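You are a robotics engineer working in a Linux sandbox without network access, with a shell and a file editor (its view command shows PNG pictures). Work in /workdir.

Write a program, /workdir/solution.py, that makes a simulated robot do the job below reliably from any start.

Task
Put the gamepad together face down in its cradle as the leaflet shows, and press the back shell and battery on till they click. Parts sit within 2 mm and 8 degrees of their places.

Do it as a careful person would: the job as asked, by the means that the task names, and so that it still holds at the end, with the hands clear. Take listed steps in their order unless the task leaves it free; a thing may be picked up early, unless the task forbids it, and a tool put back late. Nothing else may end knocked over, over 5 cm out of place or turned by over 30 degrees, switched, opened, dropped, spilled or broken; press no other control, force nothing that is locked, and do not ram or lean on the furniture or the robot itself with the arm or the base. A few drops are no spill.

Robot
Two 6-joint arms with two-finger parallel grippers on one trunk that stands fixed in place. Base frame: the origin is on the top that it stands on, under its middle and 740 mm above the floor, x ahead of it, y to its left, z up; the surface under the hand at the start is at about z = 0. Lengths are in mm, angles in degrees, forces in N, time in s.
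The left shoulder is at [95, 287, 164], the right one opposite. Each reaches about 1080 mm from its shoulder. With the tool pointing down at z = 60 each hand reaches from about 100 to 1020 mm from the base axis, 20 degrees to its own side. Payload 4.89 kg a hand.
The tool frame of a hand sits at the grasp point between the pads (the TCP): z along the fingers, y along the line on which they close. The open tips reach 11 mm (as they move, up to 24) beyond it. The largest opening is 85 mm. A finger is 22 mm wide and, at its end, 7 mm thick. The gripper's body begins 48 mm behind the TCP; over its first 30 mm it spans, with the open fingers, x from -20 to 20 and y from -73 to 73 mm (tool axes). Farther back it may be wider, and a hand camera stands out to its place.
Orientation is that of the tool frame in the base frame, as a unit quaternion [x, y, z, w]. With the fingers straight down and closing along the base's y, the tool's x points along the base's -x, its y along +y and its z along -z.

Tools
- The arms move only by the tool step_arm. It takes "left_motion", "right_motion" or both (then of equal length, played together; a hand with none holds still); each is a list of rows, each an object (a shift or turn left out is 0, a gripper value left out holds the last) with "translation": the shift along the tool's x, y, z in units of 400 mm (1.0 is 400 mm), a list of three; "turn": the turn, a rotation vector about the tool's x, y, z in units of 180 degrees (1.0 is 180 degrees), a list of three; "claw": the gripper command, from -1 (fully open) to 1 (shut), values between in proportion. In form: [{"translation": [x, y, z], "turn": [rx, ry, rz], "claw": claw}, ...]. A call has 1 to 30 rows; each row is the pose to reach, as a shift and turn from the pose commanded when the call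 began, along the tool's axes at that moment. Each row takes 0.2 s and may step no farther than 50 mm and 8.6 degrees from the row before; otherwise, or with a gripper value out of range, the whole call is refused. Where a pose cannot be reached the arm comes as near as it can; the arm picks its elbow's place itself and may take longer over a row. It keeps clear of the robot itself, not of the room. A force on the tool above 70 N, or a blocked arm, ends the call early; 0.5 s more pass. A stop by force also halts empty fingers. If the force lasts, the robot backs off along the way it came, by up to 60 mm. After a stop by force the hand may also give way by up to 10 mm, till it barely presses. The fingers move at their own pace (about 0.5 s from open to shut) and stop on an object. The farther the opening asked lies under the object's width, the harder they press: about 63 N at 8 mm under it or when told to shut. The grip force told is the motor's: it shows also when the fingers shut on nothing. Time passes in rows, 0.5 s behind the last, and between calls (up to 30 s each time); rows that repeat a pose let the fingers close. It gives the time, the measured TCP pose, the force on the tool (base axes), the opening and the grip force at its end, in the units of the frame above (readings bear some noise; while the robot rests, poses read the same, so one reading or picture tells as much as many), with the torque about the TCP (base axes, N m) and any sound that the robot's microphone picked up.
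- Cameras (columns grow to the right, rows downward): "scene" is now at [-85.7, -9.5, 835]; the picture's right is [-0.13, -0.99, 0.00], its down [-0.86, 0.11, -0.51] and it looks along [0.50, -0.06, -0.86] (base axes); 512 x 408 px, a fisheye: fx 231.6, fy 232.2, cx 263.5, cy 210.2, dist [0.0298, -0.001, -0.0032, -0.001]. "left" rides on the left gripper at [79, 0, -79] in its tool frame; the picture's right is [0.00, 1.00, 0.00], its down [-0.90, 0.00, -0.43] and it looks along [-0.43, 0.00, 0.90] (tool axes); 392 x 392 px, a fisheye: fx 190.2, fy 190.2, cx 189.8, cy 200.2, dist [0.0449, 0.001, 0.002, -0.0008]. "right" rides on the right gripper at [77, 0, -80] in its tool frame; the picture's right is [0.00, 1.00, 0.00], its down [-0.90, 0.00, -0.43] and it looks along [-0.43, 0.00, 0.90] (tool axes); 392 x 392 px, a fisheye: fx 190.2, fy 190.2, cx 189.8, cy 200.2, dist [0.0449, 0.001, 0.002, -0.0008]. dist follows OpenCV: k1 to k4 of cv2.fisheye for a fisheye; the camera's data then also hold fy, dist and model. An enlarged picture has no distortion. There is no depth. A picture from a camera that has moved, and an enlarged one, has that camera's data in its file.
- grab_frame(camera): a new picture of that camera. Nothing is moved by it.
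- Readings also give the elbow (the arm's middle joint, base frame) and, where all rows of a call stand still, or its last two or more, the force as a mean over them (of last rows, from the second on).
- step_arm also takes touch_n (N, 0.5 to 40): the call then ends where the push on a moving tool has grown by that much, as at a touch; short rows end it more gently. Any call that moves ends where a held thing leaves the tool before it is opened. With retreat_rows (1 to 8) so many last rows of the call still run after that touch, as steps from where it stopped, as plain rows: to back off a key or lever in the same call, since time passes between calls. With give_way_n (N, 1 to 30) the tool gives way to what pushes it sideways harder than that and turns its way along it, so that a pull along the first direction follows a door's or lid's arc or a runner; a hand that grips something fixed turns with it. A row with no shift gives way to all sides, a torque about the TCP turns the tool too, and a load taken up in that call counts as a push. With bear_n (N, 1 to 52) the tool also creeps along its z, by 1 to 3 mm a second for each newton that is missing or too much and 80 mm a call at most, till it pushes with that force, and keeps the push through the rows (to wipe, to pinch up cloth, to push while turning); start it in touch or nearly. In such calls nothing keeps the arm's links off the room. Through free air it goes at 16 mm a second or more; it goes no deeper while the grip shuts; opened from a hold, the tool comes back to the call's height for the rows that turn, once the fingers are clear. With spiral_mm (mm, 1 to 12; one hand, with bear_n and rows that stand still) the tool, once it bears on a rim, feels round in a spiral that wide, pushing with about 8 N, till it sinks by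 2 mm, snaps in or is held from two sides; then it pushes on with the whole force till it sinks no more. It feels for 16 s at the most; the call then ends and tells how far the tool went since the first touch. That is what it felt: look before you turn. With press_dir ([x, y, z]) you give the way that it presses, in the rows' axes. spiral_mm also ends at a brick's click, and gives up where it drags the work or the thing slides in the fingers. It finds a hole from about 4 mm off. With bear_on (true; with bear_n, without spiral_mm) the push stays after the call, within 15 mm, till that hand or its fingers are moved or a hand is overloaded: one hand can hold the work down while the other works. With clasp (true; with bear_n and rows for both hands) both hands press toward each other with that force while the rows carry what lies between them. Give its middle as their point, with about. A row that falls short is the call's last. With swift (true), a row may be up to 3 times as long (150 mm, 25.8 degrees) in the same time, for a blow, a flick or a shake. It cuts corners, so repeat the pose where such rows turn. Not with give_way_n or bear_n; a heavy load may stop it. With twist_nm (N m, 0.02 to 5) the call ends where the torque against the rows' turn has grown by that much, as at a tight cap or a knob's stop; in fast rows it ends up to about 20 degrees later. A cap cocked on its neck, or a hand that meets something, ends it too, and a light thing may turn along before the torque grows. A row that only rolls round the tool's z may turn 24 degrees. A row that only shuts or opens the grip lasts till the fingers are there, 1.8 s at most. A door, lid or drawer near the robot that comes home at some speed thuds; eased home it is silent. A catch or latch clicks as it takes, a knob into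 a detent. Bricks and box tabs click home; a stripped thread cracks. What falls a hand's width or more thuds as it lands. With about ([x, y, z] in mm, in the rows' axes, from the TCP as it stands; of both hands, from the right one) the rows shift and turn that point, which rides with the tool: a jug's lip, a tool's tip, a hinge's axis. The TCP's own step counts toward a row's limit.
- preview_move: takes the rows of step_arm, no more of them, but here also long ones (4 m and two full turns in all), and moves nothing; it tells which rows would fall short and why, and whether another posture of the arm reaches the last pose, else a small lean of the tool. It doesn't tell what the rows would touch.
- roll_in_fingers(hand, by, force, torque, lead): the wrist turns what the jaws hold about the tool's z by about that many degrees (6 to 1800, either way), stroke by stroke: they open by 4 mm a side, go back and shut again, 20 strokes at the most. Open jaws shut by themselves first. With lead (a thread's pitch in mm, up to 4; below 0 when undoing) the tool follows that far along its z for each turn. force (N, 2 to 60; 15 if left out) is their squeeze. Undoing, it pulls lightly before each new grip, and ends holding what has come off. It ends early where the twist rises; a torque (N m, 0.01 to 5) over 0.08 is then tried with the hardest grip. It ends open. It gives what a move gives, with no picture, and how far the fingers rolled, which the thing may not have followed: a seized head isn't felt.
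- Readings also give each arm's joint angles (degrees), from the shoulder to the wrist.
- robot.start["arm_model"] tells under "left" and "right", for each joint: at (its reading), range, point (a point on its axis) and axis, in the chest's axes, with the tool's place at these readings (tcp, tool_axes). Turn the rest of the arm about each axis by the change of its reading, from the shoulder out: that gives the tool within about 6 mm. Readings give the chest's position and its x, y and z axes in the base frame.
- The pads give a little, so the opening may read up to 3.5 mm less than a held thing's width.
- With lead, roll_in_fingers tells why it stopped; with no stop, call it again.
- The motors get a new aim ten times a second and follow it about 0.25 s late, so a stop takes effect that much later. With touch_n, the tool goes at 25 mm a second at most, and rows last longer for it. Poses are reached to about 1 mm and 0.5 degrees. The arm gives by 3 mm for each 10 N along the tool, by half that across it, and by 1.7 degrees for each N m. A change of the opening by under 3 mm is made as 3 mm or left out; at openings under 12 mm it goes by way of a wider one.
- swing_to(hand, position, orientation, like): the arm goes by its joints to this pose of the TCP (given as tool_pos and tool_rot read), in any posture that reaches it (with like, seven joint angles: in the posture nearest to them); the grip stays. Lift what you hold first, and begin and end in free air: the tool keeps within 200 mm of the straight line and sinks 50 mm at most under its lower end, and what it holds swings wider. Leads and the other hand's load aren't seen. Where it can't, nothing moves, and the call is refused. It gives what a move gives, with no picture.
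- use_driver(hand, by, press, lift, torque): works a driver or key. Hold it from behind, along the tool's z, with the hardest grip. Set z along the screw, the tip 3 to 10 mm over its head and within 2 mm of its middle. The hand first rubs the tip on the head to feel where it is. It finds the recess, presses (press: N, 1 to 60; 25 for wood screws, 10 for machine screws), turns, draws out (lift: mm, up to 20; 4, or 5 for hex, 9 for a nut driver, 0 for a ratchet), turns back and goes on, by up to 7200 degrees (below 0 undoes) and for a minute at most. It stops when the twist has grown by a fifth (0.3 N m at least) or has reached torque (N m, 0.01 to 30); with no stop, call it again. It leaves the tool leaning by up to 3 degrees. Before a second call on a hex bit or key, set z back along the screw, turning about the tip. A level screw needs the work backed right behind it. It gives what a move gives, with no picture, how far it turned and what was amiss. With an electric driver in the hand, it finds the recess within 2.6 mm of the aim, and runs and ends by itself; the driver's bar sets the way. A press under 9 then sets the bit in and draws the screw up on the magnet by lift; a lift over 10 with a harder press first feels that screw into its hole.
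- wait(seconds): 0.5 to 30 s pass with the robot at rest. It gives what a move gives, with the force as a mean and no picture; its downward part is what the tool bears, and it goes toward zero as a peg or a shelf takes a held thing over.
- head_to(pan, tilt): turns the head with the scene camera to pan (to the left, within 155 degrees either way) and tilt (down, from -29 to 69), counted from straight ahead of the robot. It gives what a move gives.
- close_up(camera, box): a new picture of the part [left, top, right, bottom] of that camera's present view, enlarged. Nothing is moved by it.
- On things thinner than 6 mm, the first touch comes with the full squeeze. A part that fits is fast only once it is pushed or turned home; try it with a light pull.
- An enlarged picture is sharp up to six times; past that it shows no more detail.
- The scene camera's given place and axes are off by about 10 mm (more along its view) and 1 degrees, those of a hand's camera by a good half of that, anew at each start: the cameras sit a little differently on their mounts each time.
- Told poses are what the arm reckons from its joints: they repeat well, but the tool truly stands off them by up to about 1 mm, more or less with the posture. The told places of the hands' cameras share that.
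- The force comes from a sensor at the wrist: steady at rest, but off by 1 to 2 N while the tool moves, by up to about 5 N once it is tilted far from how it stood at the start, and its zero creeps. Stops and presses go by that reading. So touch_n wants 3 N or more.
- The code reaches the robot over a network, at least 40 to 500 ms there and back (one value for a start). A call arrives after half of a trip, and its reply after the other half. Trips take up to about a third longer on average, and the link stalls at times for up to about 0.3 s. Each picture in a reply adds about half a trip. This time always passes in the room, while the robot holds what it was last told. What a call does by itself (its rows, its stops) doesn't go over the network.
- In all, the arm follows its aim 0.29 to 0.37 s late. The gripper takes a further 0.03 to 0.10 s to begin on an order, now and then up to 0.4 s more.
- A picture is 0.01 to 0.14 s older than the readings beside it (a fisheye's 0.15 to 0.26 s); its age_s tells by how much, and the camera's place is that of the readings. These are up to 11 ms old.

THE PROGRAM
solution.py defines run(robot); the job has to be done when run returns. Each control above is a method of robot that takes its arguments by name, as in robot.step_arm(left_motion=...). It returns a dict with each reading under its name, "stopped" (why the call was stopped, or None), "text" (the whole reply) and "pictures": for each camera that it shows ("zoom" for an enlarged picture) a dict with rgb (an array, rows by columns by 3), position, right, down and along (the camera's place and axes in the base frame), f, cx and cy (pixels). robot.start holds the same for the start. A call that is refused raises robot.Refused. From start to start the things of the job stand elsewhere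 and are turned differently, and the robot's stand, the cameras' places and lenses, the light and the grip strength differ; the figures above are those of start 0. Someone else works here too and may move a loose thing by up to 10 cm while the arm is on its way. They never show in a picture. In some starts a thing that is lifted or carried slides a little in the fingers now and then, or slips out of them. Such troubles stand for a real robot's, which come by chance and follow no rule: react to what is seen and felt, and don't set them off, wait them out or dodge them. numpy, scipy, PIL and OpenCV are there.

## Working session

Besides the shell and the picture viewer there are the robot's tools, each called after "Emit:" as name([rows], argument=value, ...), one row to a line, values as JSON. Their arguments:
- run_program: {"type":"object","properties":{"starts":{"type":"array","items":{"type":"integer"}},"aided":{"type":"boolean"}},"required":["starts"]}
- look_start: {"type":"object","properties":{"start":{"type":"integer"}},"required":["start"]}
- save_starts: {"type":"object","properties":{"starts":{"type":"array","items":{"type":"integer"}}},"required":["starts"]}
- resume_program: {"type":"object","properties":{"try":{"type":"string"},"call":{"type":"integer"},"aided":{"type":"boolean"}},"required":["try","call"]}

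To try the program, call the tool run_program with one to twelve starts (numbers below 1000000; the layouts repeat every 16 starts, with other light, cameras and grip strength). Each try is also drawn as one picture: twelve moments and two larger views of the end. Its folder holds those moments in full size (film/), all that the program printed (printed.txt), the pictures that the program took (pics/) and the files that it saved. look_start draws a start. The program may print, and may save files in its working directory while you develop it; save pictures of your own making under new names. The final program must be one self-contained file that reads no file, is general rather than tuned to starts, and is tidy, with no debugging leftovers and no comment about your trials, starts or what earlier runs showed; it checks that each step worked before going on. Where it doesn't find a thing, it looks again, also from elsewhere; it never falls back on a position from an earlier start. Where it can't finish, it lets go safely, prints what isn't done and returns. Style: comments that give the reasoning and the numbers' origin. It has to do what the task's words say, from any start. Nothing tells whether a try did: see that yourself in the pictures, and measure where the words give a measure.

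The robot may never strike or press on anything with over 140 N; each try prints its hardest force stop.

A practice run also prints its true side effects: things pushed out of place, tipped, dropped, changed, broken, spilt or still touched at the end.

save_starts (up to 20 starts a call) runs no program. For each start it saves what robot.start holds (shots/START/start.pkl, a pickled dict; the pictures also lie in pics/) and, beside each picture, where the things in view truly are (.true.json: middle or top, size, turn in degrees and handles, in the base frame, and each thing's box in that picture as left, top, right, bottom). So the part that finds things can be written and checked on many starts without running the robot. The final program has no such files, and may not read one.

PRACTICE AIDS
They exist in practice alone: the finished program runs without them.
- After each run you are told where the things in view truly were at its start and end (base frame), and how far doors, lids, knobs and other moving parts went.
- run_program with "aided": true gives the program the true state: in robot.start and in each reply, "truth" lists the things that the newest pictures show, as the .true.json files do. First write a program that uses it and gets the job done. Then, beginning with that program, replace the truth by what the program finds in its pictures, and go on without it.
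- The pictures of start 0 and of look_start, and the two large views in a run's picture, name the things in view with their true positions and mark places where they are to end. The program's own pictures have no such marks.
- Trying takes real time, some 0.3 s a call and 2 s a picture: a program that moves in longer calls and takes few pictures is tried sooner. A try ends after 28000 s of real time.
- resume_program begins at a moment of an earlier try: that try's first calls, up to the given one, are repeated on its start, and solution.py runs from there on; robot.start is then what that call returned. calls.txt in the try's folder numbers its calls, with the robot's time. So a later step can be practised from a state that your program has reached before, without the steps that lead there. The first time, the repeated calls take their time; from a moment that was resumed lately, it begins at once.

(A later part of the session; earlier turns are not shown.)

```bash
cd /workdir; cat src/g_work.py t_run.py dev.py
```

```text
# ---------------------------------------------------------------------------
# Taking parts and putting them in
# ---------------------------------------------------------------------------

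CARRY_Z = 100.0      # TCP height at which a held part clears the gamepad by 15 mm
TOUCH_N = 3.0        # the least touch that the wrist's sensor tells from its own wander
GIVE = np.array([0.15, 0.15, 0.3])   # how far the arm gives, in mm for each newton along the tool's axes


def doubt(R, shifts, turns):
    """Ways for a fit, each as long as the pose is likely to be off along or about these axes."""
    ways = np.zeros((6, 6))
    ways[:3, :3], ways[3:, 3:] = R * shifts, R * turns
    return ways


def turn_between(A, B):
    return np.linalg.norm(rotvec(A[:3, :3] @ B[:3, :3].T))


class Held:
    """A part between the fingers, with its pose in the tool's frame."""

    def __init__(self, kind, T, width):
        self.kind, self.T, self.width = kind, T, width


class Fitter:
    def __init__(self, rig):
        self.rig, self.arm = rig, rig.right
        self.bench = Bench(rig)
        self.held = None
        self.last_seen = None

    # Taking

    def choose(self, kind, sighting, goal):
        """The best transfer that the arm can do, the route to its start and the pose at its end; else None."""
        arm, refused = self.arm, []
        terrain = Terrain(sighting.T[:3, 3], self.bench.things())
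        for transfer in transfers(kind, sighting, terrain, goal, arm.pose):
            if any(turn_between(transfer.take, T) < 14 for T in refused + self.shunned):
                continue
            put = next((T for T in transfer.puts[:12] if arm.can_stand(T)), None)
            if put is None:
                continue
            take = transfer.take
            route = arm.can_stand(take) and arm.plan(take @ pose(-STANDOFF * Z), [take, shifted(take, 40 * Z)],
                                                     transfer.grasp.width + PICK_GAPE, HOVER_Z)
            if route:
                note('chose cost %.1f w %d lean %.0f/%.0f yaw %.0f/%.0f refused %d' % (transfer.cost, transfer.grasp.width, leans(take[None])[0], leans(put[None])[0], yaw_and_lean(take[:3, :3])[0], yaw_and_lean(put[:3, :3])[0], len(refused)), apply(inv(take) @ sighting.T, kind.solid.middle).round(1))
                return transfer, route, put
            refused.append(take)
            if len(refused) > 60:
                break
        return None

    def step_aside(self, terrain, width):
        """A pose near the present one, equally turned, from which the camera sees the part from another angle."""
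        here = self.arm.pose
        for shift in ((-50, 40, -10), (-50, -40, -10), (-65, 0, -10), (0, 60, -10), (0, -60, -10), (-40, 40, -35), (-40, -40, -35)):
            T = here @ pose(shift)
            if terrain.gaps(T[None], hand_skin(width, width + PICK_GAPE))[0] > 22 and self.arm.trace(straight(here, T)) is not None:
                if self.arm.self_clear([T]):
                    return T
        return None

    def look_again(self, kind, sighting, width):
        """The part's pose as the hand now sees it.

        The arm's own error changes with its posture, so two pictures are taken with the hand turned as it
        will grip. The last is taken just before the hand goes in, in case someone has moved the part.
        """
        arm, T = self.arm, sighting.T
        corners, here = apply(T, kind.solid.corners), arm.pose
        aside = self.step_aside(Terrain(T[:3, 3], self.bench.things()).widened(10), width)
        pictures = []
        for place in ([] if aside is None else [aside, here]):
            arm.move(place)
            pictures.append(arm.zoom(corners, 10))
        pictures = pictures or [arm.zoom(corners, 10)]
        others = self.bench.near(T[:3, 3])
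        fit = fit_pose(pictures, kind.solid, T, doubt(np.eye(3), 1.5, 3.0), others=others, likely=True)
        last = judged(pictures[-1:], kind, fit_pose(pictures[-1:], kind.solid, fit.T, FREE[:, :0], others=others))
        note('again', len(pictures), (fit.T[:3, 3] - T[:3, 3]).round(2), 'turn %.1f tilt %.1f support %.2f last %.2f/%.2f' % (turn_between(fit.T, T), tilt_of(fit.T), fit.support, last.support, last.inside))
        if last.support < 0.17:
            raise Failed('the %s is no longer where it was seen' % kind.name)
        # A small part's tilt is measured to a degree or two: one that shows no more lies flat.
        return levelled(fit.T) if kind.small and tilt_of(fit.T) < 3 else fit.T

    def take(self, kind, sighting, transfer, route):
        arm, width = self.arm, transfer.grasp.width
        arm.follow(route, width + PICK_GAPE)
        T = self.look_again(kind, sighting, width)
        take = T @ inv(sighting.T) @ transfer.take
        above = take @ pose(Z * (apply(inv(take) @ T, kind.solid.corners)[:, 2].min() - tip_depth(width) - 3))
        stopped = arm.play(straight(arm.pose, above, 4) + straight(above, take, 1.5) + [take], touch_n=TOUCH_N + 1)
        off = (inv(take) @ arm.pose)[:3, 3]
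        note('down', off.round(2), '%.2f' % turn_between(take, arm.pose), arm.force, stopped)
        if off[2] < -1.2:
            self.shunned.append(transfer.take)
            raise Failed('the fingers met something beside the %s' % kind.name)
        arm.play([arm.pose] * 2, width - kind.squeeze)
        self.held = Held(kind, inv(arm.pose) @ T, width)
        note('closed', arm.opening, arm.read('grip_force'), arm.force)
        self.check_hold()
        clear = shifted(arm.pose, 12 * Z)
        arm.follow(straight(arm.pose, clear, 4) + straight(clear, shifted(clear, 28 * Z), 14))
        self.check_hold()

    def check_hold(self):
        # The pads give, so the opening may read up to 3.5 mm under the part's width.
        if self.arm.read('grip_force') < 4 or not -4 < self.arm.opening - self.held.width < 2:
            raise Lost('the %s is not held as meant' % self.held.kind.name)

    def carry(self, end):
        try:
            self.arm.travel(end, height=CARRY_Z)
        finally:
            self.last_seen = apply(self.arm.pose @ self.held.T, self.held.kind.solid.middle) * [1, 1, 0] + 15 * Z
        self.check_hold()

    # Putting in

    def see_held(self, pictures, height_known=False):
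        """Measures how the part sits in the fingers, and gives its pose.

        One camera hardly tells a shift along the fingers from one toward itself, so the first is
        taken to be as at the grip, unless the picture shows that the part has slid.
        """
        held, tool = self.held, self.arm.pose
        expected = tool @ held.T
        fit = fit_pose(pictures, held.kind.solid, expected, doubt(tool[:3, :3], (1.0, 0.5, 0.2), (1.0, 2.0, 1.0)), likely=True)
        middle = held.kind.solid.middle
        if not height_known and (fit.support < 0.25 or np.linalg.norm(apply(fit.T, middle) - apply(expected, middle)) > 1.0):
            guesses = [tool @ nudged(held.T, apply(held.T, middle), np.r_[0, 0, 0, 0, pitch, 0]) for pitch in range(-24, 25, 6)]
            slides = np.array([[x, 0, z] for x in (-2, 0, 2) for z in range(-2, 9)]) @ tool[:3, :3].T
            ways = doubt(tool[:3, :3], (1.0, 0.5, 3.0), (1.0, 6.0, 1.0))
            starts = [expected] + [rough.T for rough in search_pose(pictures, held.kind.solid, guesses, slides, 1.0)[:2]]
            fit = max((fit_pose(pictures, held.kind.solid, T, ways, likely=True) for T in starts), key=lambda fit: fit.support)
        note('held', (tool[:3, :3].T @ (apply(fit.T, middle) - apply(expected, middle))).round(2), (tool[:3, :3].T @ rotvec(fit.T[:3, :3] @ expected[:3, :3].T)).round(1), 'support %.2f' % fit.support)
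        if fit.support < 0.15:
            raise Lost('the %s does not show between the fingers' % held.kind.name)
        held.T = inv(tool) @ fit.T
        return fit.T

    def see_gamepad(self, pictures, hiding=()):
        """Measures the pose of what is in the cradle, by the shell that lies on top; at first by the cradle."""
        bench = self.bench
        shells = [(solid, T) for solid, T in bench.gamepad() if solid in (FACE.solid, BACK.solid)]
        solid, T = shells[-1] if shells else (CRADLE, bench.shell @ flat(0, 0, -13))
        others = [thing for thing in bench.gamepad() if thing[0] is not solid] + list(hiding) + [(CRADLE, bench.cradle)] * bool(shells)
        fit = fit_pose(pictures, solid, T, doubt(np.eye(3), 1.0, (0.3, 0.3, 0.5)), (2.0, 1.4, 1.0, 0.6, 0.4), others, likely=True)
        note('gamepad', (fit.T[:3, 3] - T[:3, 3]).round(2), rotvec(fit.T[:3, :3]).round(2), 'support %.2f' % fit.support)
        if fit.support < 0.12:
            raise Failed('the gamepad does not show in the cradle')
        bench.shell = fit.T @ inv(T) @ bench.shell

    def see_both(self, seat, height_known=False):
        """Pictures of the held part over its seat; gives the tool's pose that seats it."""
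        arm, kind = self.arm, self.held.kind
        corners = np.vstack([apply(T, kind.solid.corners) for T in (arm.pose @ self.held.T, self.bench.shell @ seat)])
        pictures = [arm.zoom(apply(self.bench.shell, FACE.solid.corners), 12), arm.zoom(corners, 8)]
        part = self.see_held(pictures[1:], height_known)
        self.see_gamepad(pictures, [(kind.solid, part)])
        return kind.nearest(self.bench.shell @ seat, part) @ inv(self.held.T)

    def lower(self, seated, start, end, step=0.8):
        """Goes to start (mm over the seat) and feels its way down to end. Gives the height that it reached."""
        arm = self.arm
        over = shifted(seated, Z * max(start, arm.pose[2, 3] - seated[2, 3]))
        begin, finish = shifted(seated, Z * start), shifted(seated, Z * end)
        rest = arm.force
        arm.follow(straight(arm.pose, over) + straight(over, begin, 8))
        note('begin', (arm.pose[:3, 3] - begin[:3, 3]).round(2), '%.2f' % turn_between(begin, arm.pose), arm.force)
        rest = arm.force
        stopped = arm.play(straight(begin, finish, step) + [finish], touch_n=TOUCH_N)
        push = arm.force - rest
        height = arm.pose[2, 3] - seated[2, 3]
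        note('lower to %.1f:' % end, (arm.pose[:3, 3] - seated[:3, 3]).round(2), push.round(1), stopped)
        self.check_hold()
        return height, push

    def put_in(self, seat, put, goal):
        arm, kind = self.arm, self.held.kind
        hover = max(24.0, kind.entry + 20) + (0 if kind.small else 10)
        self.carry(shifted(kind.nearest(self.bench.shell @ seat, put @ self.held.T) @ inv(self.held.T), hover * Z))
        seated = self.see_both(seat)
        for attempt in range(4):
            lift = Goal([seated], Terrain(seated[:3, 3], self.bench.things()), kind.drop).lifts(seated[None], self.held.width)[0]
            # Where the fingers have room, the part is put right down on its seat.
            height, push = self.lower(seated, max(kind.entry, lift) + 2.5, lift if lift > 0.3 else -1.0)
            if height < max(min(lift + 1.0, kind.drop + 0.5), min(kind.drop, kind.entry - 2)):
                break
            arm.move(shifted(arm.pose, 3 * Z))
            seated = self.see_both(seat, True)
        else:
            raise Failed('the %s does not go in' % kind.name)
        self.let_go(RELEASE_GAPE, 30 * Z)

    def let_go(self, gape, away):
        arm = self.arm
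        arm.play([arm.pose] * 2, self.held.width + gape)
        self.last_seen = apply(arm.pose @ self.held.T, self.held.kind.solid.middle)
        self.held = None
        clear = shifted(arm.pose, away * 0.4)
        arm.follow(straight(arm.pose, clear, 4) + straight(clear, shifted(arm.pose, away), 10))

    def offset_from_seat(self, kind, seat):
        """Looks at the part in its seat; gives its pose in the seat's frame, or None if it does not show there."""
        arm, bench = self.arm, self.bench
        corners = apply(bench.shell @ seat, kind.solid.corners)
        pictures = [arm.zoom(apply(bench.shell, FACE.solid.corners), 12), arm.zoom(corners, 10)]
        if kind not in (FACE, BACK):
            self.see_gamepad(pictures, [(kind.solid, bench.shell @ seat)])
        others = bench.gamepad() + [(CRADLE, bench.cradle)]
        fit = fit_pose(pictures[1:], kind.solid, bench.shell @ seat, doubt(np.eye(3), (0.5, 0.5, 2.0), 2.0), others=others, likely=True)
        off = inv(bench.shell @ seat) @ fit.T
        note('CHECK', kind.name, off[:3, 3].round(2), rotvec(off[:3, :3]).round(1), 'support %.2f' % fit.support)
        return off if fit.support > 0.15 else None

    # Parts that lie on their side

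    def turn_over(self, kind, sighting):
        """Sets the part down in the open, upright if one grip allows it, else on its side."""
        bench, arm = self.bench, self.arm
        for spot in bench.free_spots(sighting.T[:3, 3]):
            terrain = Terrain(spot, bench.things())
            for roll in (0, 80, 90) if tilt_of(sighting.T) > 110 else (0,):
                poses = [lying_at(kind.solid, rot(Z, yaw) @ rot(Y, side * roll), spot, BOARD_TOP) @ S
                         for yaw in range(0, 360, 30) for side in ((1, -1) if roll else (1,))
                         for S in kind.symmetries[:1] + kind.symmetries[kind.spins:]]
                goal = Goal(poses, terrain, 0.0)
                goal.tight = goal.roomy = terrain.widened(4.0, 1.5)
                choice = self.choose(kind, sighting, goal)
                if choice:
                    transfer, route, put = choice
                    self.take(kind, sighting, transfer, route)
                    self.set_down(put)
                    return
        raise Failed('there is no way to grip the %s' % kind.name)

    def set_down(self, put):
        arm, kind = self.arm, self.held.kind
        self.carry(shifted(put, 30 * Z))
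        part = self.see_held([arm.zoom(apply(arm.pose @ self.held.T, kind.solid.corners), 10)])
        down = shifted(arm.pose, Z * (BOARD_TOP - apply(part, kind.solid.corners)[:, 2].min()))
        self.lower(down, 5.0, -2.5)
        self.let_go(PICK_GAPE, -30 * arm.pose[:3, 2] + 15 * Z)

    def fit(self, kind, seat):
        """Brings a part of this kind into its seat (in the face shell's frame), trying again after mishaps."""
        bench = self.bench
        self.last_seen, self.shunned = None, []
        for attempt in range(6):
            try:
                sighting = bench.find(kind, self.last_seen)
                self.last_seen = apply(sighting.T, kind.solid.middle)
                place = bench.shell @ seat
                goal = Goal([place @ S for S in kind.symmetries], Terrain(place[:3, 3], bench.things()), kind.drop)
                choice = tilt_of(sighting.T) < 40 and self.choose(kind, sighting, goal)
                if not choice:
                    self.turn_over(kind, sighting)
                    continue
                transfer, route, put = choice
                self.take(kind, sighting, transfer, route)
                self.put_in(seat, put, goal)
                off = self.offset_from_seat(kind, seat)
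                bench.fitted.append((kind.solid, seat))
                return
            except Failed as trouble:
                note('TROUBLE', trouble)
                raise
        raise Failed('the %s could not be put in' % kind.name)


STEPS = [(FACE, flat(0, 0, 0)),
         (BUTTONS['green'], flat(6, 60.5, -2.6)), (BUTTONS['white'], flat(18, 0, -2.6)),
         (BUTTONS['orange'], flat(18.5, 48, -2.6)), (BUTTONS['blue'], flat(6, 35.5, -2.6)), (BUTTONS['pink'], flat(-6.5, 48, -2.6)),
         (STRIP, flat(-3, 0, -2.5)), (CROSS, flat(6, -48, -2.6)),
         (MOTOR, flat(-26.3, 52.8, 2.5)), (MOTOR, flat(-26.3, -52.8, 2.5)), (KEY, flat(37, 39.75, 2.5)), (KEY, flat(37, -39.75, 2.5)),
         (PAD, flat(6, 48, 10.4)), (PAD, flat(6, -48, 10.4)), (CIRCUIT, flat(8, 0, 15)),
         (BACK, flat(0, 0, 10.2)), (BATTERY, flat(12, 0, 24.2))]


def run(robot):
    np.set_printoptions(suppress=True)
    rig = Rig(robot)
    rig.left.park()
    fitter = Fitter(rig)
    for kind, seat in STEPS[:4]:
        note('=====', kind.name, 't', rig.reading['t'])
        fitter.fit(kind, seat)
import pickle,glob,time
import numpy as np
np.set_printoptions(precision=2,suppress=True,linewidth=170)
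for f in sorted(glob.glob('/workdir/src/[a-y]*_*.py')): exec(compile(open(f).read(),f,'exec'))
def P(d):
    p=Picture(d,pose(d['position'],np.stack([d['right'],d['down'],d['along']],1)))
    if 'tool' in d: p.tool=pose(*d['tool']); p.opening=d.get('w',85)
    return p
def draw(p,items,s=2,g=1.0,crop=None,others=()):
    im=cv2.resize((255*(p.rgb/255.)**(1/g)).astype(np.uint8),None,fx=s,fy=s,interpolation=cv2.INTER_CUBIC)
    for solid,T in items:
        e=Edges(p,solid,T,others)
        if not len(e): continue
        for q,o in zip(p.project(apply(T,e.points)),e.outline):
            cv2.circle(im,tuple(np.round(((q+.5)*s-.5)*8).astype(int)),8,(255,0,0) if o else (0,128,255),-1,cv2.LINE_AA,3)
    if crop: c=int(crop*s); im=im[c:-c,c:-c]
    return im[::-1,::-1]
def save(n,im): cv2.imwrite('/workdir/v/'+n+'.png',np.ascontiguousarray(im[...,::-1]))
def tile(ims,n):
    h=max(i.shape[0] for i in ims); w=max(i.shape[1] for i in ims)
    ims=[np.pad(i,((0,h-i.shape[0]),(0,w-i.shape[1]),(0,0))) for i in ims]; ims+=[ims[0]*0]*(-len(ims)%n)
    return np.vstack([np.hstack(ims[i:i+n]) for i in range(0,len(ims),n)])
def show(T): return '%s yaw %.1f tilt %.1f'%(T[:3,3],heading(T[:3,0]),tilt_of(T))
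def dims(pics,solid,Ts,reaches=(1.5,1,.6,.4),groups=None,minn=12):
    """per edge group: shift (dx,dy,dz) and growth"""
    import copy
    if not isinstance(Ts,list): Ts=[Ts]*len(pics)
    for g in np.unique(solid.group):
        if g%3==2 or (groups and g not in groups): continue
        V=[(Edges(p,solid,T,keep=solid.group==g),T) for p,T in zip(pics,Ts)]; V=[(v,T) for v,T in V if len(v)>2]
        if sum(len(v) for v,_ in V)<minn: continue
        x=np.zeros(4)
        def setp(x):
            for v,T in V: v.points=solid.points[v.index]+x[:3]+x[3]*solid.face_a[v.index]
        def mis(x): setp(x); return np.concatenate([v.misses(T) for v,T in V])
        for r in reaches:
            setp(x)
            for v,T in V: v.match(T,r)
            h=mis(x); J=np.array([mis(x+.01*e)-h for e in np.eye(4)]).T/.01; w=np.concatenate([v.weights for v,_ in V])
            x=x+robust_step(h,J,w,r,0.05)
        h=mis(x); q=solid.points[solid.group==g]
        sup=(w*np.exp(-(h/.2)**2)).mean()
        if sup>.15 and abs(x).max()>.17: print(' %s c%.0f,%.0f z%.1f s%.0fx%.0f -> %.1f %.1f %.1f g%.2f s%.1f'%('T' if g%3==0 else 'B',*((q.max(0)+q.min(0))/2)[:2],q[0,2],*np.ptp(q,axis=0)[:2],*x,sup))
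def U(d):
    p=Picture(dict(rgb=cv2.imdecode(d['rgb'],1),f=d['f'][0],fy=d['f'][1],cx=d['centre'][0],cy=d['centre'][1],dist=d['dist'],model='fisheye' if d['dist'] is not None else ''),d['camera'])
    p.tool,p.opening,p.told=d['tool'],d['opening'],d['told']; return p
def Zp(run): return pickle.load(open(glob.glob('/workdir/runs/%03d_*/z.pkl'%run)[0],'rb'))
def Zs(run): return {int(f.split('start')[1].split('/')[0]):pickle.load(open(f,'rb')) for f in glob.glob('/workdir/runs/%03d_*/z.pkl'%run)}
def white_of(v):
    px=np.vstack([U(d).rgb.reshape(-1,3) for d in v['survey'][:3]]).astype(float)
    px=px[(px.max(1)<250)&(px.min(1)>.6*px.max(1))]; b=px.sum(1); return np.median(px[b>np.percentile(b,60)],0)
def UW(ds,w):
    o=[U(d) for d in ds]
    for p in o: p.white=w
    return o
def kind_of(n):
    for k in [*BUTTONS.values()]:
        if n.split()[0]==k.name.split()[0]: return k
    for w,k in (('strip',STRIP),('cross',CROSS),('motor',MOTOR),('shoulder',KEY),('contact',PAD),('circuit',CIRCUIT),('face',FACE),('back',BACK),('battery',BATTERY)):
        if w in n: return k
```

```bash
cd /workdir; cat src/c_vision.py
```

```text
# ---------------------------------------------------------------------------
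# Pictures, and fitting a shape's edges to them
# ---------------------------------------------------------------------------

class Picture:
    """A picture with its camera's pose (x right, y down, z along the view)."""

    def __init__(self, data, camera):
        self.rgb = np.ascontiguousarray(data['rgb'])
        self.camera = camera
        self.f = np.array([data['f'], data.get('fy', data['f'])], float)
        self.centre = np.array([data['cx'], data['cy']], float)
        self.dist = np.asarray(data['dist'], float) if data.get('model') == 'fisheye' else None
        self.tool, self.opening = None, None
        self.white = np.full(3, 200.0)
        self._smooth, self._edge_maps, self._hsv = None, {}, None

    @property
    def eye(self):
        return self.camera[:3, 3]

    @property
    def smooth(self):
        if self._smooth is None:
            # The square root lifts dark edges, as on the black parts, without much lifting the grain.
            self._smooth = cv2.GaussianBlur(20 * np.sqrt(self.rgb.astype(np.float32) + 12), (0, 0), 0.8)
        return self._smooth

    def coloured(self, colours):
        """Which pixels lie in one of these ranges of hue, saturation and value."""
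        if self._hsv is None:
            balanced = cv2.GaussianBlur(self.rgb, (0, 0), 0.7) / self.white
            self._hsv = np.moveaxis(cv2.cvtColor(balanced.astype(np.float32), cv2.COLOR_RGB2HSV), -1, 0)
        h, s, v = self._hsv
        mask = np.zeros(h.shape, bool)
        for h0, h1, s0, s1, v0, v1 in colours:
            # In the dark, grain alone gives some saturation.
            mask |= ((h - h0) % 360 <= ((h1 - h0) % 360 or 360)) & (s >= s0) & (s * v <= s1 * v + 0.015) & (v >= v0) & (v <= v1)
        return mask

    def silhouette(self, solid, T):
        mask = np.zeros(self.rgb.shape[:2], np.uint8)
        for outline, z0, z1, _ in solid.prisms:
            for z in np.linspace(z0, z1, int(z1 - z0) + 2):
                pixels = self.project(apply(T, np.c_[outline, np.full(len(outline), z)]))
                cv2.fillPoly(mask, [np.round(np.clip(pixels, -2000, 2000) * 8).astype(np.int32)], 1, shift=3)
        return mask

    def edge_maps(self, shrink):
        """Edge strength for eight directions, in the picture shrunk by that factor, spread by a pixel or two."""
        if shrink not in self._edge_maps:
            small = cv2.resize(self.smooth, None, fx=1 / shrink, fy=1 / shrink, interpolation=cv2.INTER_AREA)
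            dx, dy = (cv2.Sobel(small, cv2.CV_32F, *order, scale=0.25) for order in ((1, 0), (0, 1)))
            xx, yy, xy = (dx * dx).sum(2), (dy * dy).sum(2), (dx * dy).sum(2)
            step, normal = np.sqrt(xx + yy), 0.5 * np.arctan2(2 * xy, xx - yy)
            across = np.stack([np.cos(normal), np.sin(normal)], -1)
            grid = np.stack(np.meshgrid(np.arange(step.shape[1]), np.arange(step.shape[0])), -1)
            ridge = (step >= sample(step, grid + across)) & (step >= sample(step, grid - across))
            strength = ridge * np.maximum(step - EDGE_FLOOR / 2, 0) / (step + 3 * EDGE_FLOOR)
            maps = [cv2.dilate((strength * np.cos(normal - k * np.pi / 8) ** 8).astype(np.float32), np.ones((3, 3)))
                    for k in range(8)]
            self._edge_maps[shrink] = np.array([np.pad(cv2.GaussianBlur(m, (0, 0), 0.8), 1) for m in maps])
        return self._edge_maps[shrink]

    def project(self, points):
        d = (np.asarray(points, float) - self.eye) @ self.camera[:3, :3]
        if self.dist is None:
            return self.centre + self.f * d[..., :2] / np.maximum(d[..., 2:], 1e-3)
        r = np.linalg.norm(d[..., :2], axis=-1, keepdims=True) + 1e-9
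        theta = np.arctan2(r, d[..., 2:])
        bent = theta * np.polyval(np.r_[self.dist[::-1], 1], theta ** 2)
        return self.centre + self.f * d[..., :2] * bent / r

    def px_per_mm(self, point):
        return self.f[0] / max((point - self.eye) @ self.camera[:3, 2], 1.0)

    def inside(self, pixels, margin=2.0):
        height, width = self.rgb.shape[:2]
        return ((pixels >= margin) & (pixels <= np.array([width, height]) - 1 - margin)).all(-1)

    def behind_hand(self, points):
        """Whether the hand that carries the camera hides these points."""
        if self.tool is None:
            return np.zeros(np.shape(points)[:-1], bool)
        to_tool = inv(self.tool)
        eye = apply(to_tool, self.eye)
        rays = apply(to_tool, points) - eye
        rays[rays == 0] = 1e-9
        hidden = np.zeros(rays.shape[:-1], bool)
        for low, high in finger_boxes(self.opening) + BODY_BOXES[:1]:
            a, b = (low - 0.6 - eye) / rays, (high + 0.6 - eye) / rays
            enter, leave = np.minimum(a, b).max(-1), np.maximum(a, b).min(-1)
            hidden |= (enter < leave) & (enter < 1) & (leave > 0)
        return hidden


def sample(image, pixels):
    pixels = np.asarray(pixels, np.float32)
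    return cv2.remap(image, pixels[..., 0], pixels[..., 1], cv2.INTER_LINEAR, borderMode=cv2.BORDER_REPLICATE)


class Edges:
    """The edge points of a solid that one picture shows, and the picture's edges next to them."""

    def __init__(self, picture, solid, T, others=(), keep=None):
        self.picture = picture
        eye = apply(inv(T), picture.eye)
        k, outline = solid.seen_from(eye)
        world = apply(T, solid.points[k])
        shown = picture.inside(picture.project(world), 3) & ~picture.behind_hand(apply(T, solid.outside[k]))
        for other, place in others:
            shown &= ~other.hides(apply(inv(place) @ T, solid.outside[k]), apply(inv(place), picture.eye))
        if keep is not None:
            shown &= keep[k]
        self.index, self.outline = k[shown], outline[shown]
        self.points, self.tangents = solid.rounded(self.index, self.outline, eye), solid.tangents[self.index]
        self.scale = picture.px_per_mm(apply(T, solid.middle))

    def __len__(self):
        return len(self.points)

    def in_picture(self, T):
        """The points' pixels, and the edges' unit tangents and normals there."""
        pixels = self.picture.project(apply(T, self.points))
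        along = unit(self.picture.project(apply(T, self.points + 0.3 * self.tangents)) - pixels)
        return pixels, along, along[:, ::-1] * [1, -1]

    def match(self, T, reach):
        """Finds for each point the picture's edge within reach (mm): strong and near ones win."""
        pixels, along, self.normals = self.in_picture(T)
        span = max(reach * self.scale, 2.0)
        offsets = np.arange(-np.ceil(span) - 2, np.ceil(span) + 3)
        line = pixels[:, None] + offsets[None, :, None] * self.normals[:, None]
        a, b, c = (sample(self.picture.smooth, line + s * along[:, None]) for s in (-1.5, 0, 1.5))
        profile = (a + b + c) / 3
        step = np.linalg.norm(profile[:, 2:] - profile[:, :-2], axis=2)
        # An edge that crosses ours, like a line of the mat, also changes along it.
        crossing = np.linalg.norm(c - a, axis=2)[:, 1:-1] / 1.5
        left, mid, right = step[:, :-2], step[:, 1:-1], step[:, 2:]
        peak = (mid >= left) & (mid > right) & (mid > 1.5 * crossing[:, 1:-1]) & (mid > EDGE_FLOOR)
        strength = mid / (mid + 4 * EDGE_FLOOR)
        best = (peak * strength * np.exp(-(offsets[2:-2] / span) ** 2)).argmax(1)
        row = np.arange(len(best))
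        left, mid, right = left[row, best], mid[row, best], right[row, best]
        fine = np.clip(0.5 * (left - right) / np.minimum(left - 2 * mid + right, -1e-6), -0.5, 0.5)
        self.found = pixels + (offsets[2:-2][best] + fine)[:, None] * self.normals
        self.weights = (peak * strength)[row, best] * np.where(self.outline, 1.0, 0.5)

    def misses(self, T):
        """How far (mm) each point lies off the edge that was found for it."""
        return ((self.picture.project(apply(T, self.points)) - self.found) * self.normals).sum(1) / self.scale


EDGE_FLOOR = 5.0          # colour step over two pixels that stands clear of the cameras' grain
COLOUR_WEIGHT = 0.4       # how much the right colour counts beside the right edges
FREE = np.eye(6)          # ways a pose may change in a fit: shifts, then turns, in base axes
LYING = FREE[:, [0, 1, 5]]
UPRIGHT = FREE[:, [0, 1, 2, 5]]


def nudged(T, pivot, change):
    R = rot(change[3:])
    return pose(pivot + change[:3] + R @ (T[:3, 3] - pivot), R @ T[:3, :3])


def robust_step(residuals, jacobian, weights, reach, hold=0.02, so_far=0.0):
    """A Gauss-Newton step that ignores points far off the rest (Cauchy weights), and is held back toward zero."""
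    step = np.zeros(jacobian.shape[1])
    for _ in range(4):
        w = weights / (1 + ((residuals + jacobian @ step) / (0.3 * reach)) ** 2)
        weighted = jacobian.T * w
        step = -np.linalg.solve(weighted @ jacobian + hold * np.eye(len(step)), weighted @ residuals + hold * so_far)
    return step


class Fit:
    """A fitted pose, and how well the pictures bear it out (0 to 1)."""

    def __init__(self, T, support, count):
        self.T, self.support, self.count = T, support, count


def fit_pose(pictures, solid, T, ways=FREE, reaches=(2.5, 1.5, 1.0, 0.6, 0.4), others=(), likely=False):
    """Moves the solid from pose T until its edges lie on the pictures' edges.

    With likely, each way's length tells how far T is likely to be off in that way.
    """
    seen_at, so_far = None, np.zeros(ways.shape[1])
    for reach in reaches:
        if seen_at is None or np.abs(apply(T, solid.corners) - apply(seen_at, solid.corners)).max() > 0.7:
            views = [v for v in (Edges(p, solid, T, others) for p in pictures) if len(v) >= 5]
            seen_at = T
        if not views:
            return Fit(T, 0.0, 0)
        if not ways.shape[1]:
            break
        for view in views:
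            view.match(T, reach)
        pivot = apply(T, solid.middle)
        here, *moved = (np.concatenate([v.misses(nudged(T, pivot, 0.01 * way)) for v in views])
                        for way in [np.zeros(6)] + list(ways.T))
        jacobian = (np.array(moved) - here).T / 0.01
        weights = np.concatenate([v.weights for v in views])
        # Neighbouring points err together: all of them tell as much as one measurement to 0.03 mm.
        step = robust_step(here, jacobian, weights, reach, *((weights.sum() * 0.03 ** 2 + 1e-6, so_far) if likely else ()))
        so_far = so_far + step
        T = nudged(T, pivot, ways @ step)
    support, total = 0.0, 0.0
    for view in views:
        view.match(T, 0.5)
        tolerance = max(0.3, 1.0 / view.scale)
        support += (view.weights * np.exp(-(view.misses(T) / tolerance) ** 2)).sum()
        total += np.where(view.outline, 1.0, 0.5).sum()
    return Fit(T, support / total, total)


def grid_of(reach, step, heights=(0.0,)):
    """Shifts on a level grid within a circle, at each of the heights."""
    line = np.arange(-np.floor(reach / step), np.floor(reach / step) + 1) * step
    return np.array([[x, y, z] for z in heights for x in line for y in line if np.hypot(x, y) <= reach + 1e-6])


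def search_pose(pictures, solid, guesses, shifts, blur, others=(), colours=()):
    """Tries each guess at each shift, letting edges lie about blur (mm) off. Gives the poses, best first."""
    tints = [np.pad(picture.coloured(colours), 1) if colours else None for picture in pictures]
    found = []
    for T in guesses:
        score, total = np.zeros(len(shifts)), 1e-6
        for picture, tint in zip(pictures, tints):
            edges = Edges(picture, solid, T, others)
            if len(edges) < 5:
                continue
            stride = len(edges) // 70 + 1
            normals = edges.in_picture(T)[2][::stride]
            direction = np.round(np.arctan2(normals[:, 1], normals[:, 0]) * 8 / np.pi).astype(int) % 8
            shrink = max(1.0, round(blur * edges.scale) / 2)
            maps = picture.edge_maps(shrink)
            pixels = picture.project(apply(T, edges.points[::stride]) + shifts[:, None])
            cells = np.clip((pixels + 0.5) / shrink + 1, 0, np.array(maps.shape[:0:-1]) - 1).astype(int)
            weights = np.where(edges.outline[::stride], 1.0, 0.5) * stride
            score += maps[direction, cells[..., 1], cells[..., 0]] @ weights
            total += weights.sum()
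            if colours:
                # The mat's lines are edges too, so the colour just inside the part's edges counts as well.
                k = edges.index[::2 * stride]
                inner = solid.points[k] - 1.5 * unit(solid.face_a[k] + solid.face_b[k])
                pixels = picture.project(apply(T, inner) + shifts[:, None])
                cells = np.clip(pixels + 1.5, 0, np.array(tint.shape[::-1]) - 1).astype(int)
                score += COLOUR_WEIGHT * weights.sum() * tint[cells[..., 1], cells[..., 0]].mean(1)
        found.append(Fit(shifted(T, shifts[score.argmax()]), score.max() / total, total))
    return sorted(found, key=lambda fit: -fit.support)


def from_above(picture, low, high, z, cell):
    """The picture laid onto the level z, with rows along x and columns along y, and where it shows that level."""
    x, y = np.meshgrid(np.arange(low[0], high[0], cell), np.arange(low[1], high[1], cell), indexing='ij')
    points = np.stack([x, y, np.broadcast_to(z, x.shape)], -1)
    pixels = picture.project(points)
    ahead = (points - picture.eye) @ picture.camera[:3, 2] > 0
    return sample(picture.rgb, pixels), picture.inside(pixels) & ahead & ~picture.behind_hand(points)


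class Overhead(Picture):
    """A picture redrawn as from straight above, a pixel to the millimetre on the kit board's level."""

    def __init__(self, picture, centre, half, board):
        self.source, self.low = picture, np.asarray(centre[:2]) - half
        image, self.shown = from_above(picture, self.low, self.low + 2 * half, BOARD_TOP, 1.0)
        eye = picture.eye
        super().__init__({'rgb': image, 'f': eye[2] - BOARD_TOP, 'cx': eye[1] - self.low[1], 'cy': eye[0] - self.low[0]},
                         pose(eye, np.stack([Y, X, -Z], 1)))
        self.white = picture.white
        # The ground is the green board, the green mat or the pale table.
        on_board = cv2.erode(self.silhouette(BOARD, board), np.ones((5, 5))) > 0
        self.foreign = self.solid_patches(~self.coloured([GREEN]) & (on_board | ~self.coloured([PALE])))
        # A part of the ground's own colour still stands out by its shading.
        ground = Picture({'rgb': cv2.medianBlur(image, 45), 'f': 1, 'cx': 0, 'cy': 0}, self.camera)
        self.odd = self.foreign | self.solid_patches(np.linalg.norm(self.smooth - ground.smooth, axis=2) > 28)

    def cells(self, points):
        """The rows and columns at which these points show."""
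        cells = np.clip(self.project(points) + 0.5, 0, len(self.rgb) - 1).astype(int)
        return cells[:, 1], cells[:, 0]

    def solid_patches(self, mask):
        """The mask without what is as thin as the mat's lines."""
        return cv2.morphologyEx((mask & self.shown).astype(np.uint8), cv2.MORPH_OPEN, np.ones((3, 3))) > 0

    def without(self, mask, things):
        for solid, T in things:
            mask = mask & (cv2.dilate(self.silhouette(solid, T), np.ones((5, 5))) == 0)
        return mask

    def spots(self, kind, known):
        """The middles of patches that stand out and have this kind's colour, apart from the known things."""
        mask = self.solid_patches(self.without(self.coloured(kind.colours) & self.odd, known))
        size = int(0.9 * np.sqrt(np.prod((kind.solid.high - kind.solid.low)[:2]))) | 1
        share = cv2.GaussianBlur(mask.astype(np.float32), (0, 0), size / 3.5)
        peaks = np.argwhere((share == cv2.dilate(share, np.ones((size, size)))) & (share > 0.2))
        return self.low + np.array(spread(peaks, size)).reshape(-1, 2)


def spread(items, apart, place=lambda item: item):
    """The items in their order, without those that lie near an earlier one."""
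    kept = []
    for item in items:
        if all(np.linalg.norm(place(item) - place(other)) > apart for other in kept):
            kept.append(item)
    return kept


def fit_camera(pictures, solid, T, correction, reaches=(1.5, 1.0, 0.6, 0.4, 0.3)):
    """Finds how a hand camera truly sits on its mount, and with it the pose of the upright solid that it shows."""
    def changed(step):
        mount = correction @ pose(step[:3], rot(step[3:6]))
        for picture in pictures:
            picture.camera = picture.told @ mount
        return mount, nudged(T, T[:3, 3], UPRIGHT @ step[6:])

    def misses(step):
        place = changed(step)[1]
        return np.concatenate([view.misses(place) for view in views])

    for reach in reaches:
        changed(np.zeros(10))
        views = [Edges(picture, solid, T) for picture in pictures]
        for view in views:
            view.match(T, reach)
        here = misses(np.zeros(10))
        jacobian = np.array([misses(0.01 * way) - here for way in np.eye(10)]).T / 0.01
        correction, T = changed(robust_step(here, jacobian, np.concatenate([v.weights for v in views]), reach))
    return correction, T


def colour_match(pictures, kind, T):
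    """How much of the part's silhouette has its colour, and how much of a band round it."""
    shares = []
    for picture in pictures:
        silhouette, coloured = picture.silhouette(kind.solid, T), picture.coloured(kind.colours)
        mm = picture.px_per_mm(apply(T, kind.solid.middle))
        away = cv2.distanceTransform(1 - silhouette, cv2.DIST_L2, 3)
        band = (away > 0.5 * mm + 1) & (away < 3 * mm + 1)
        if silhouette.any() and band.any():
            shares.append([coloured[silhouette > 0].mean(), coloured[band].mean()])
    return np.mean(shares, 0) if shares else np.zeros(2)


def judged(pictures, kind, fit):
    fit.inside, around = colour_match(pictures, kind, fit.T)
    fit.score = fit.support + COLOUR_WEIGHT * (fit.inside - around)
    return fit


def lying_at(solid, R, spot, level):
    """The pose with that rotation whose middle is over the spot and whose lowest corner is on that level."""
    middle = R @ solid.middle
    return pose((spot[0] - middle[0], spot[1] - middle[1], level - (solid.corners @ R[2]).min()), R)


def recognise(pictures, kind, spot, reach, levels, others=(), leaning=False):
    """The best pose for a part of this kind that lies near the spot on one of these levels."""
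    blur = 1.7 if kind.small else 3.0
    reaches = (2.0, 1.4, 1.0, 0.6, 0.4) if kind.small else (4.0, 3.0, 2.0, 1.4, 1.0, 0.6, 0.4)
    fits = []
    for roll in kind.rolls:
        # What shows of the part is worked out on the highest level, where the ground hides nothing.
        guesses = [lying_at(kind.solid, R, spot, max(levels)) for R in kind.attitudes(roll, leaning)]
        shifts = grid_of(reach, blur, np.array(levels) - max(levels))
        rough = search_pose(pictures, kind.solid, guesses, shifts, blur, colours=kind.colours)
        fits += [fit_pose(pictures, kind.solid, fit.T, FREE, reaches, others) for fit in rough[:3]]
    return max((judged(pictures, kind, fit) for fit in fits), key=lambda fit: fit.score)
```

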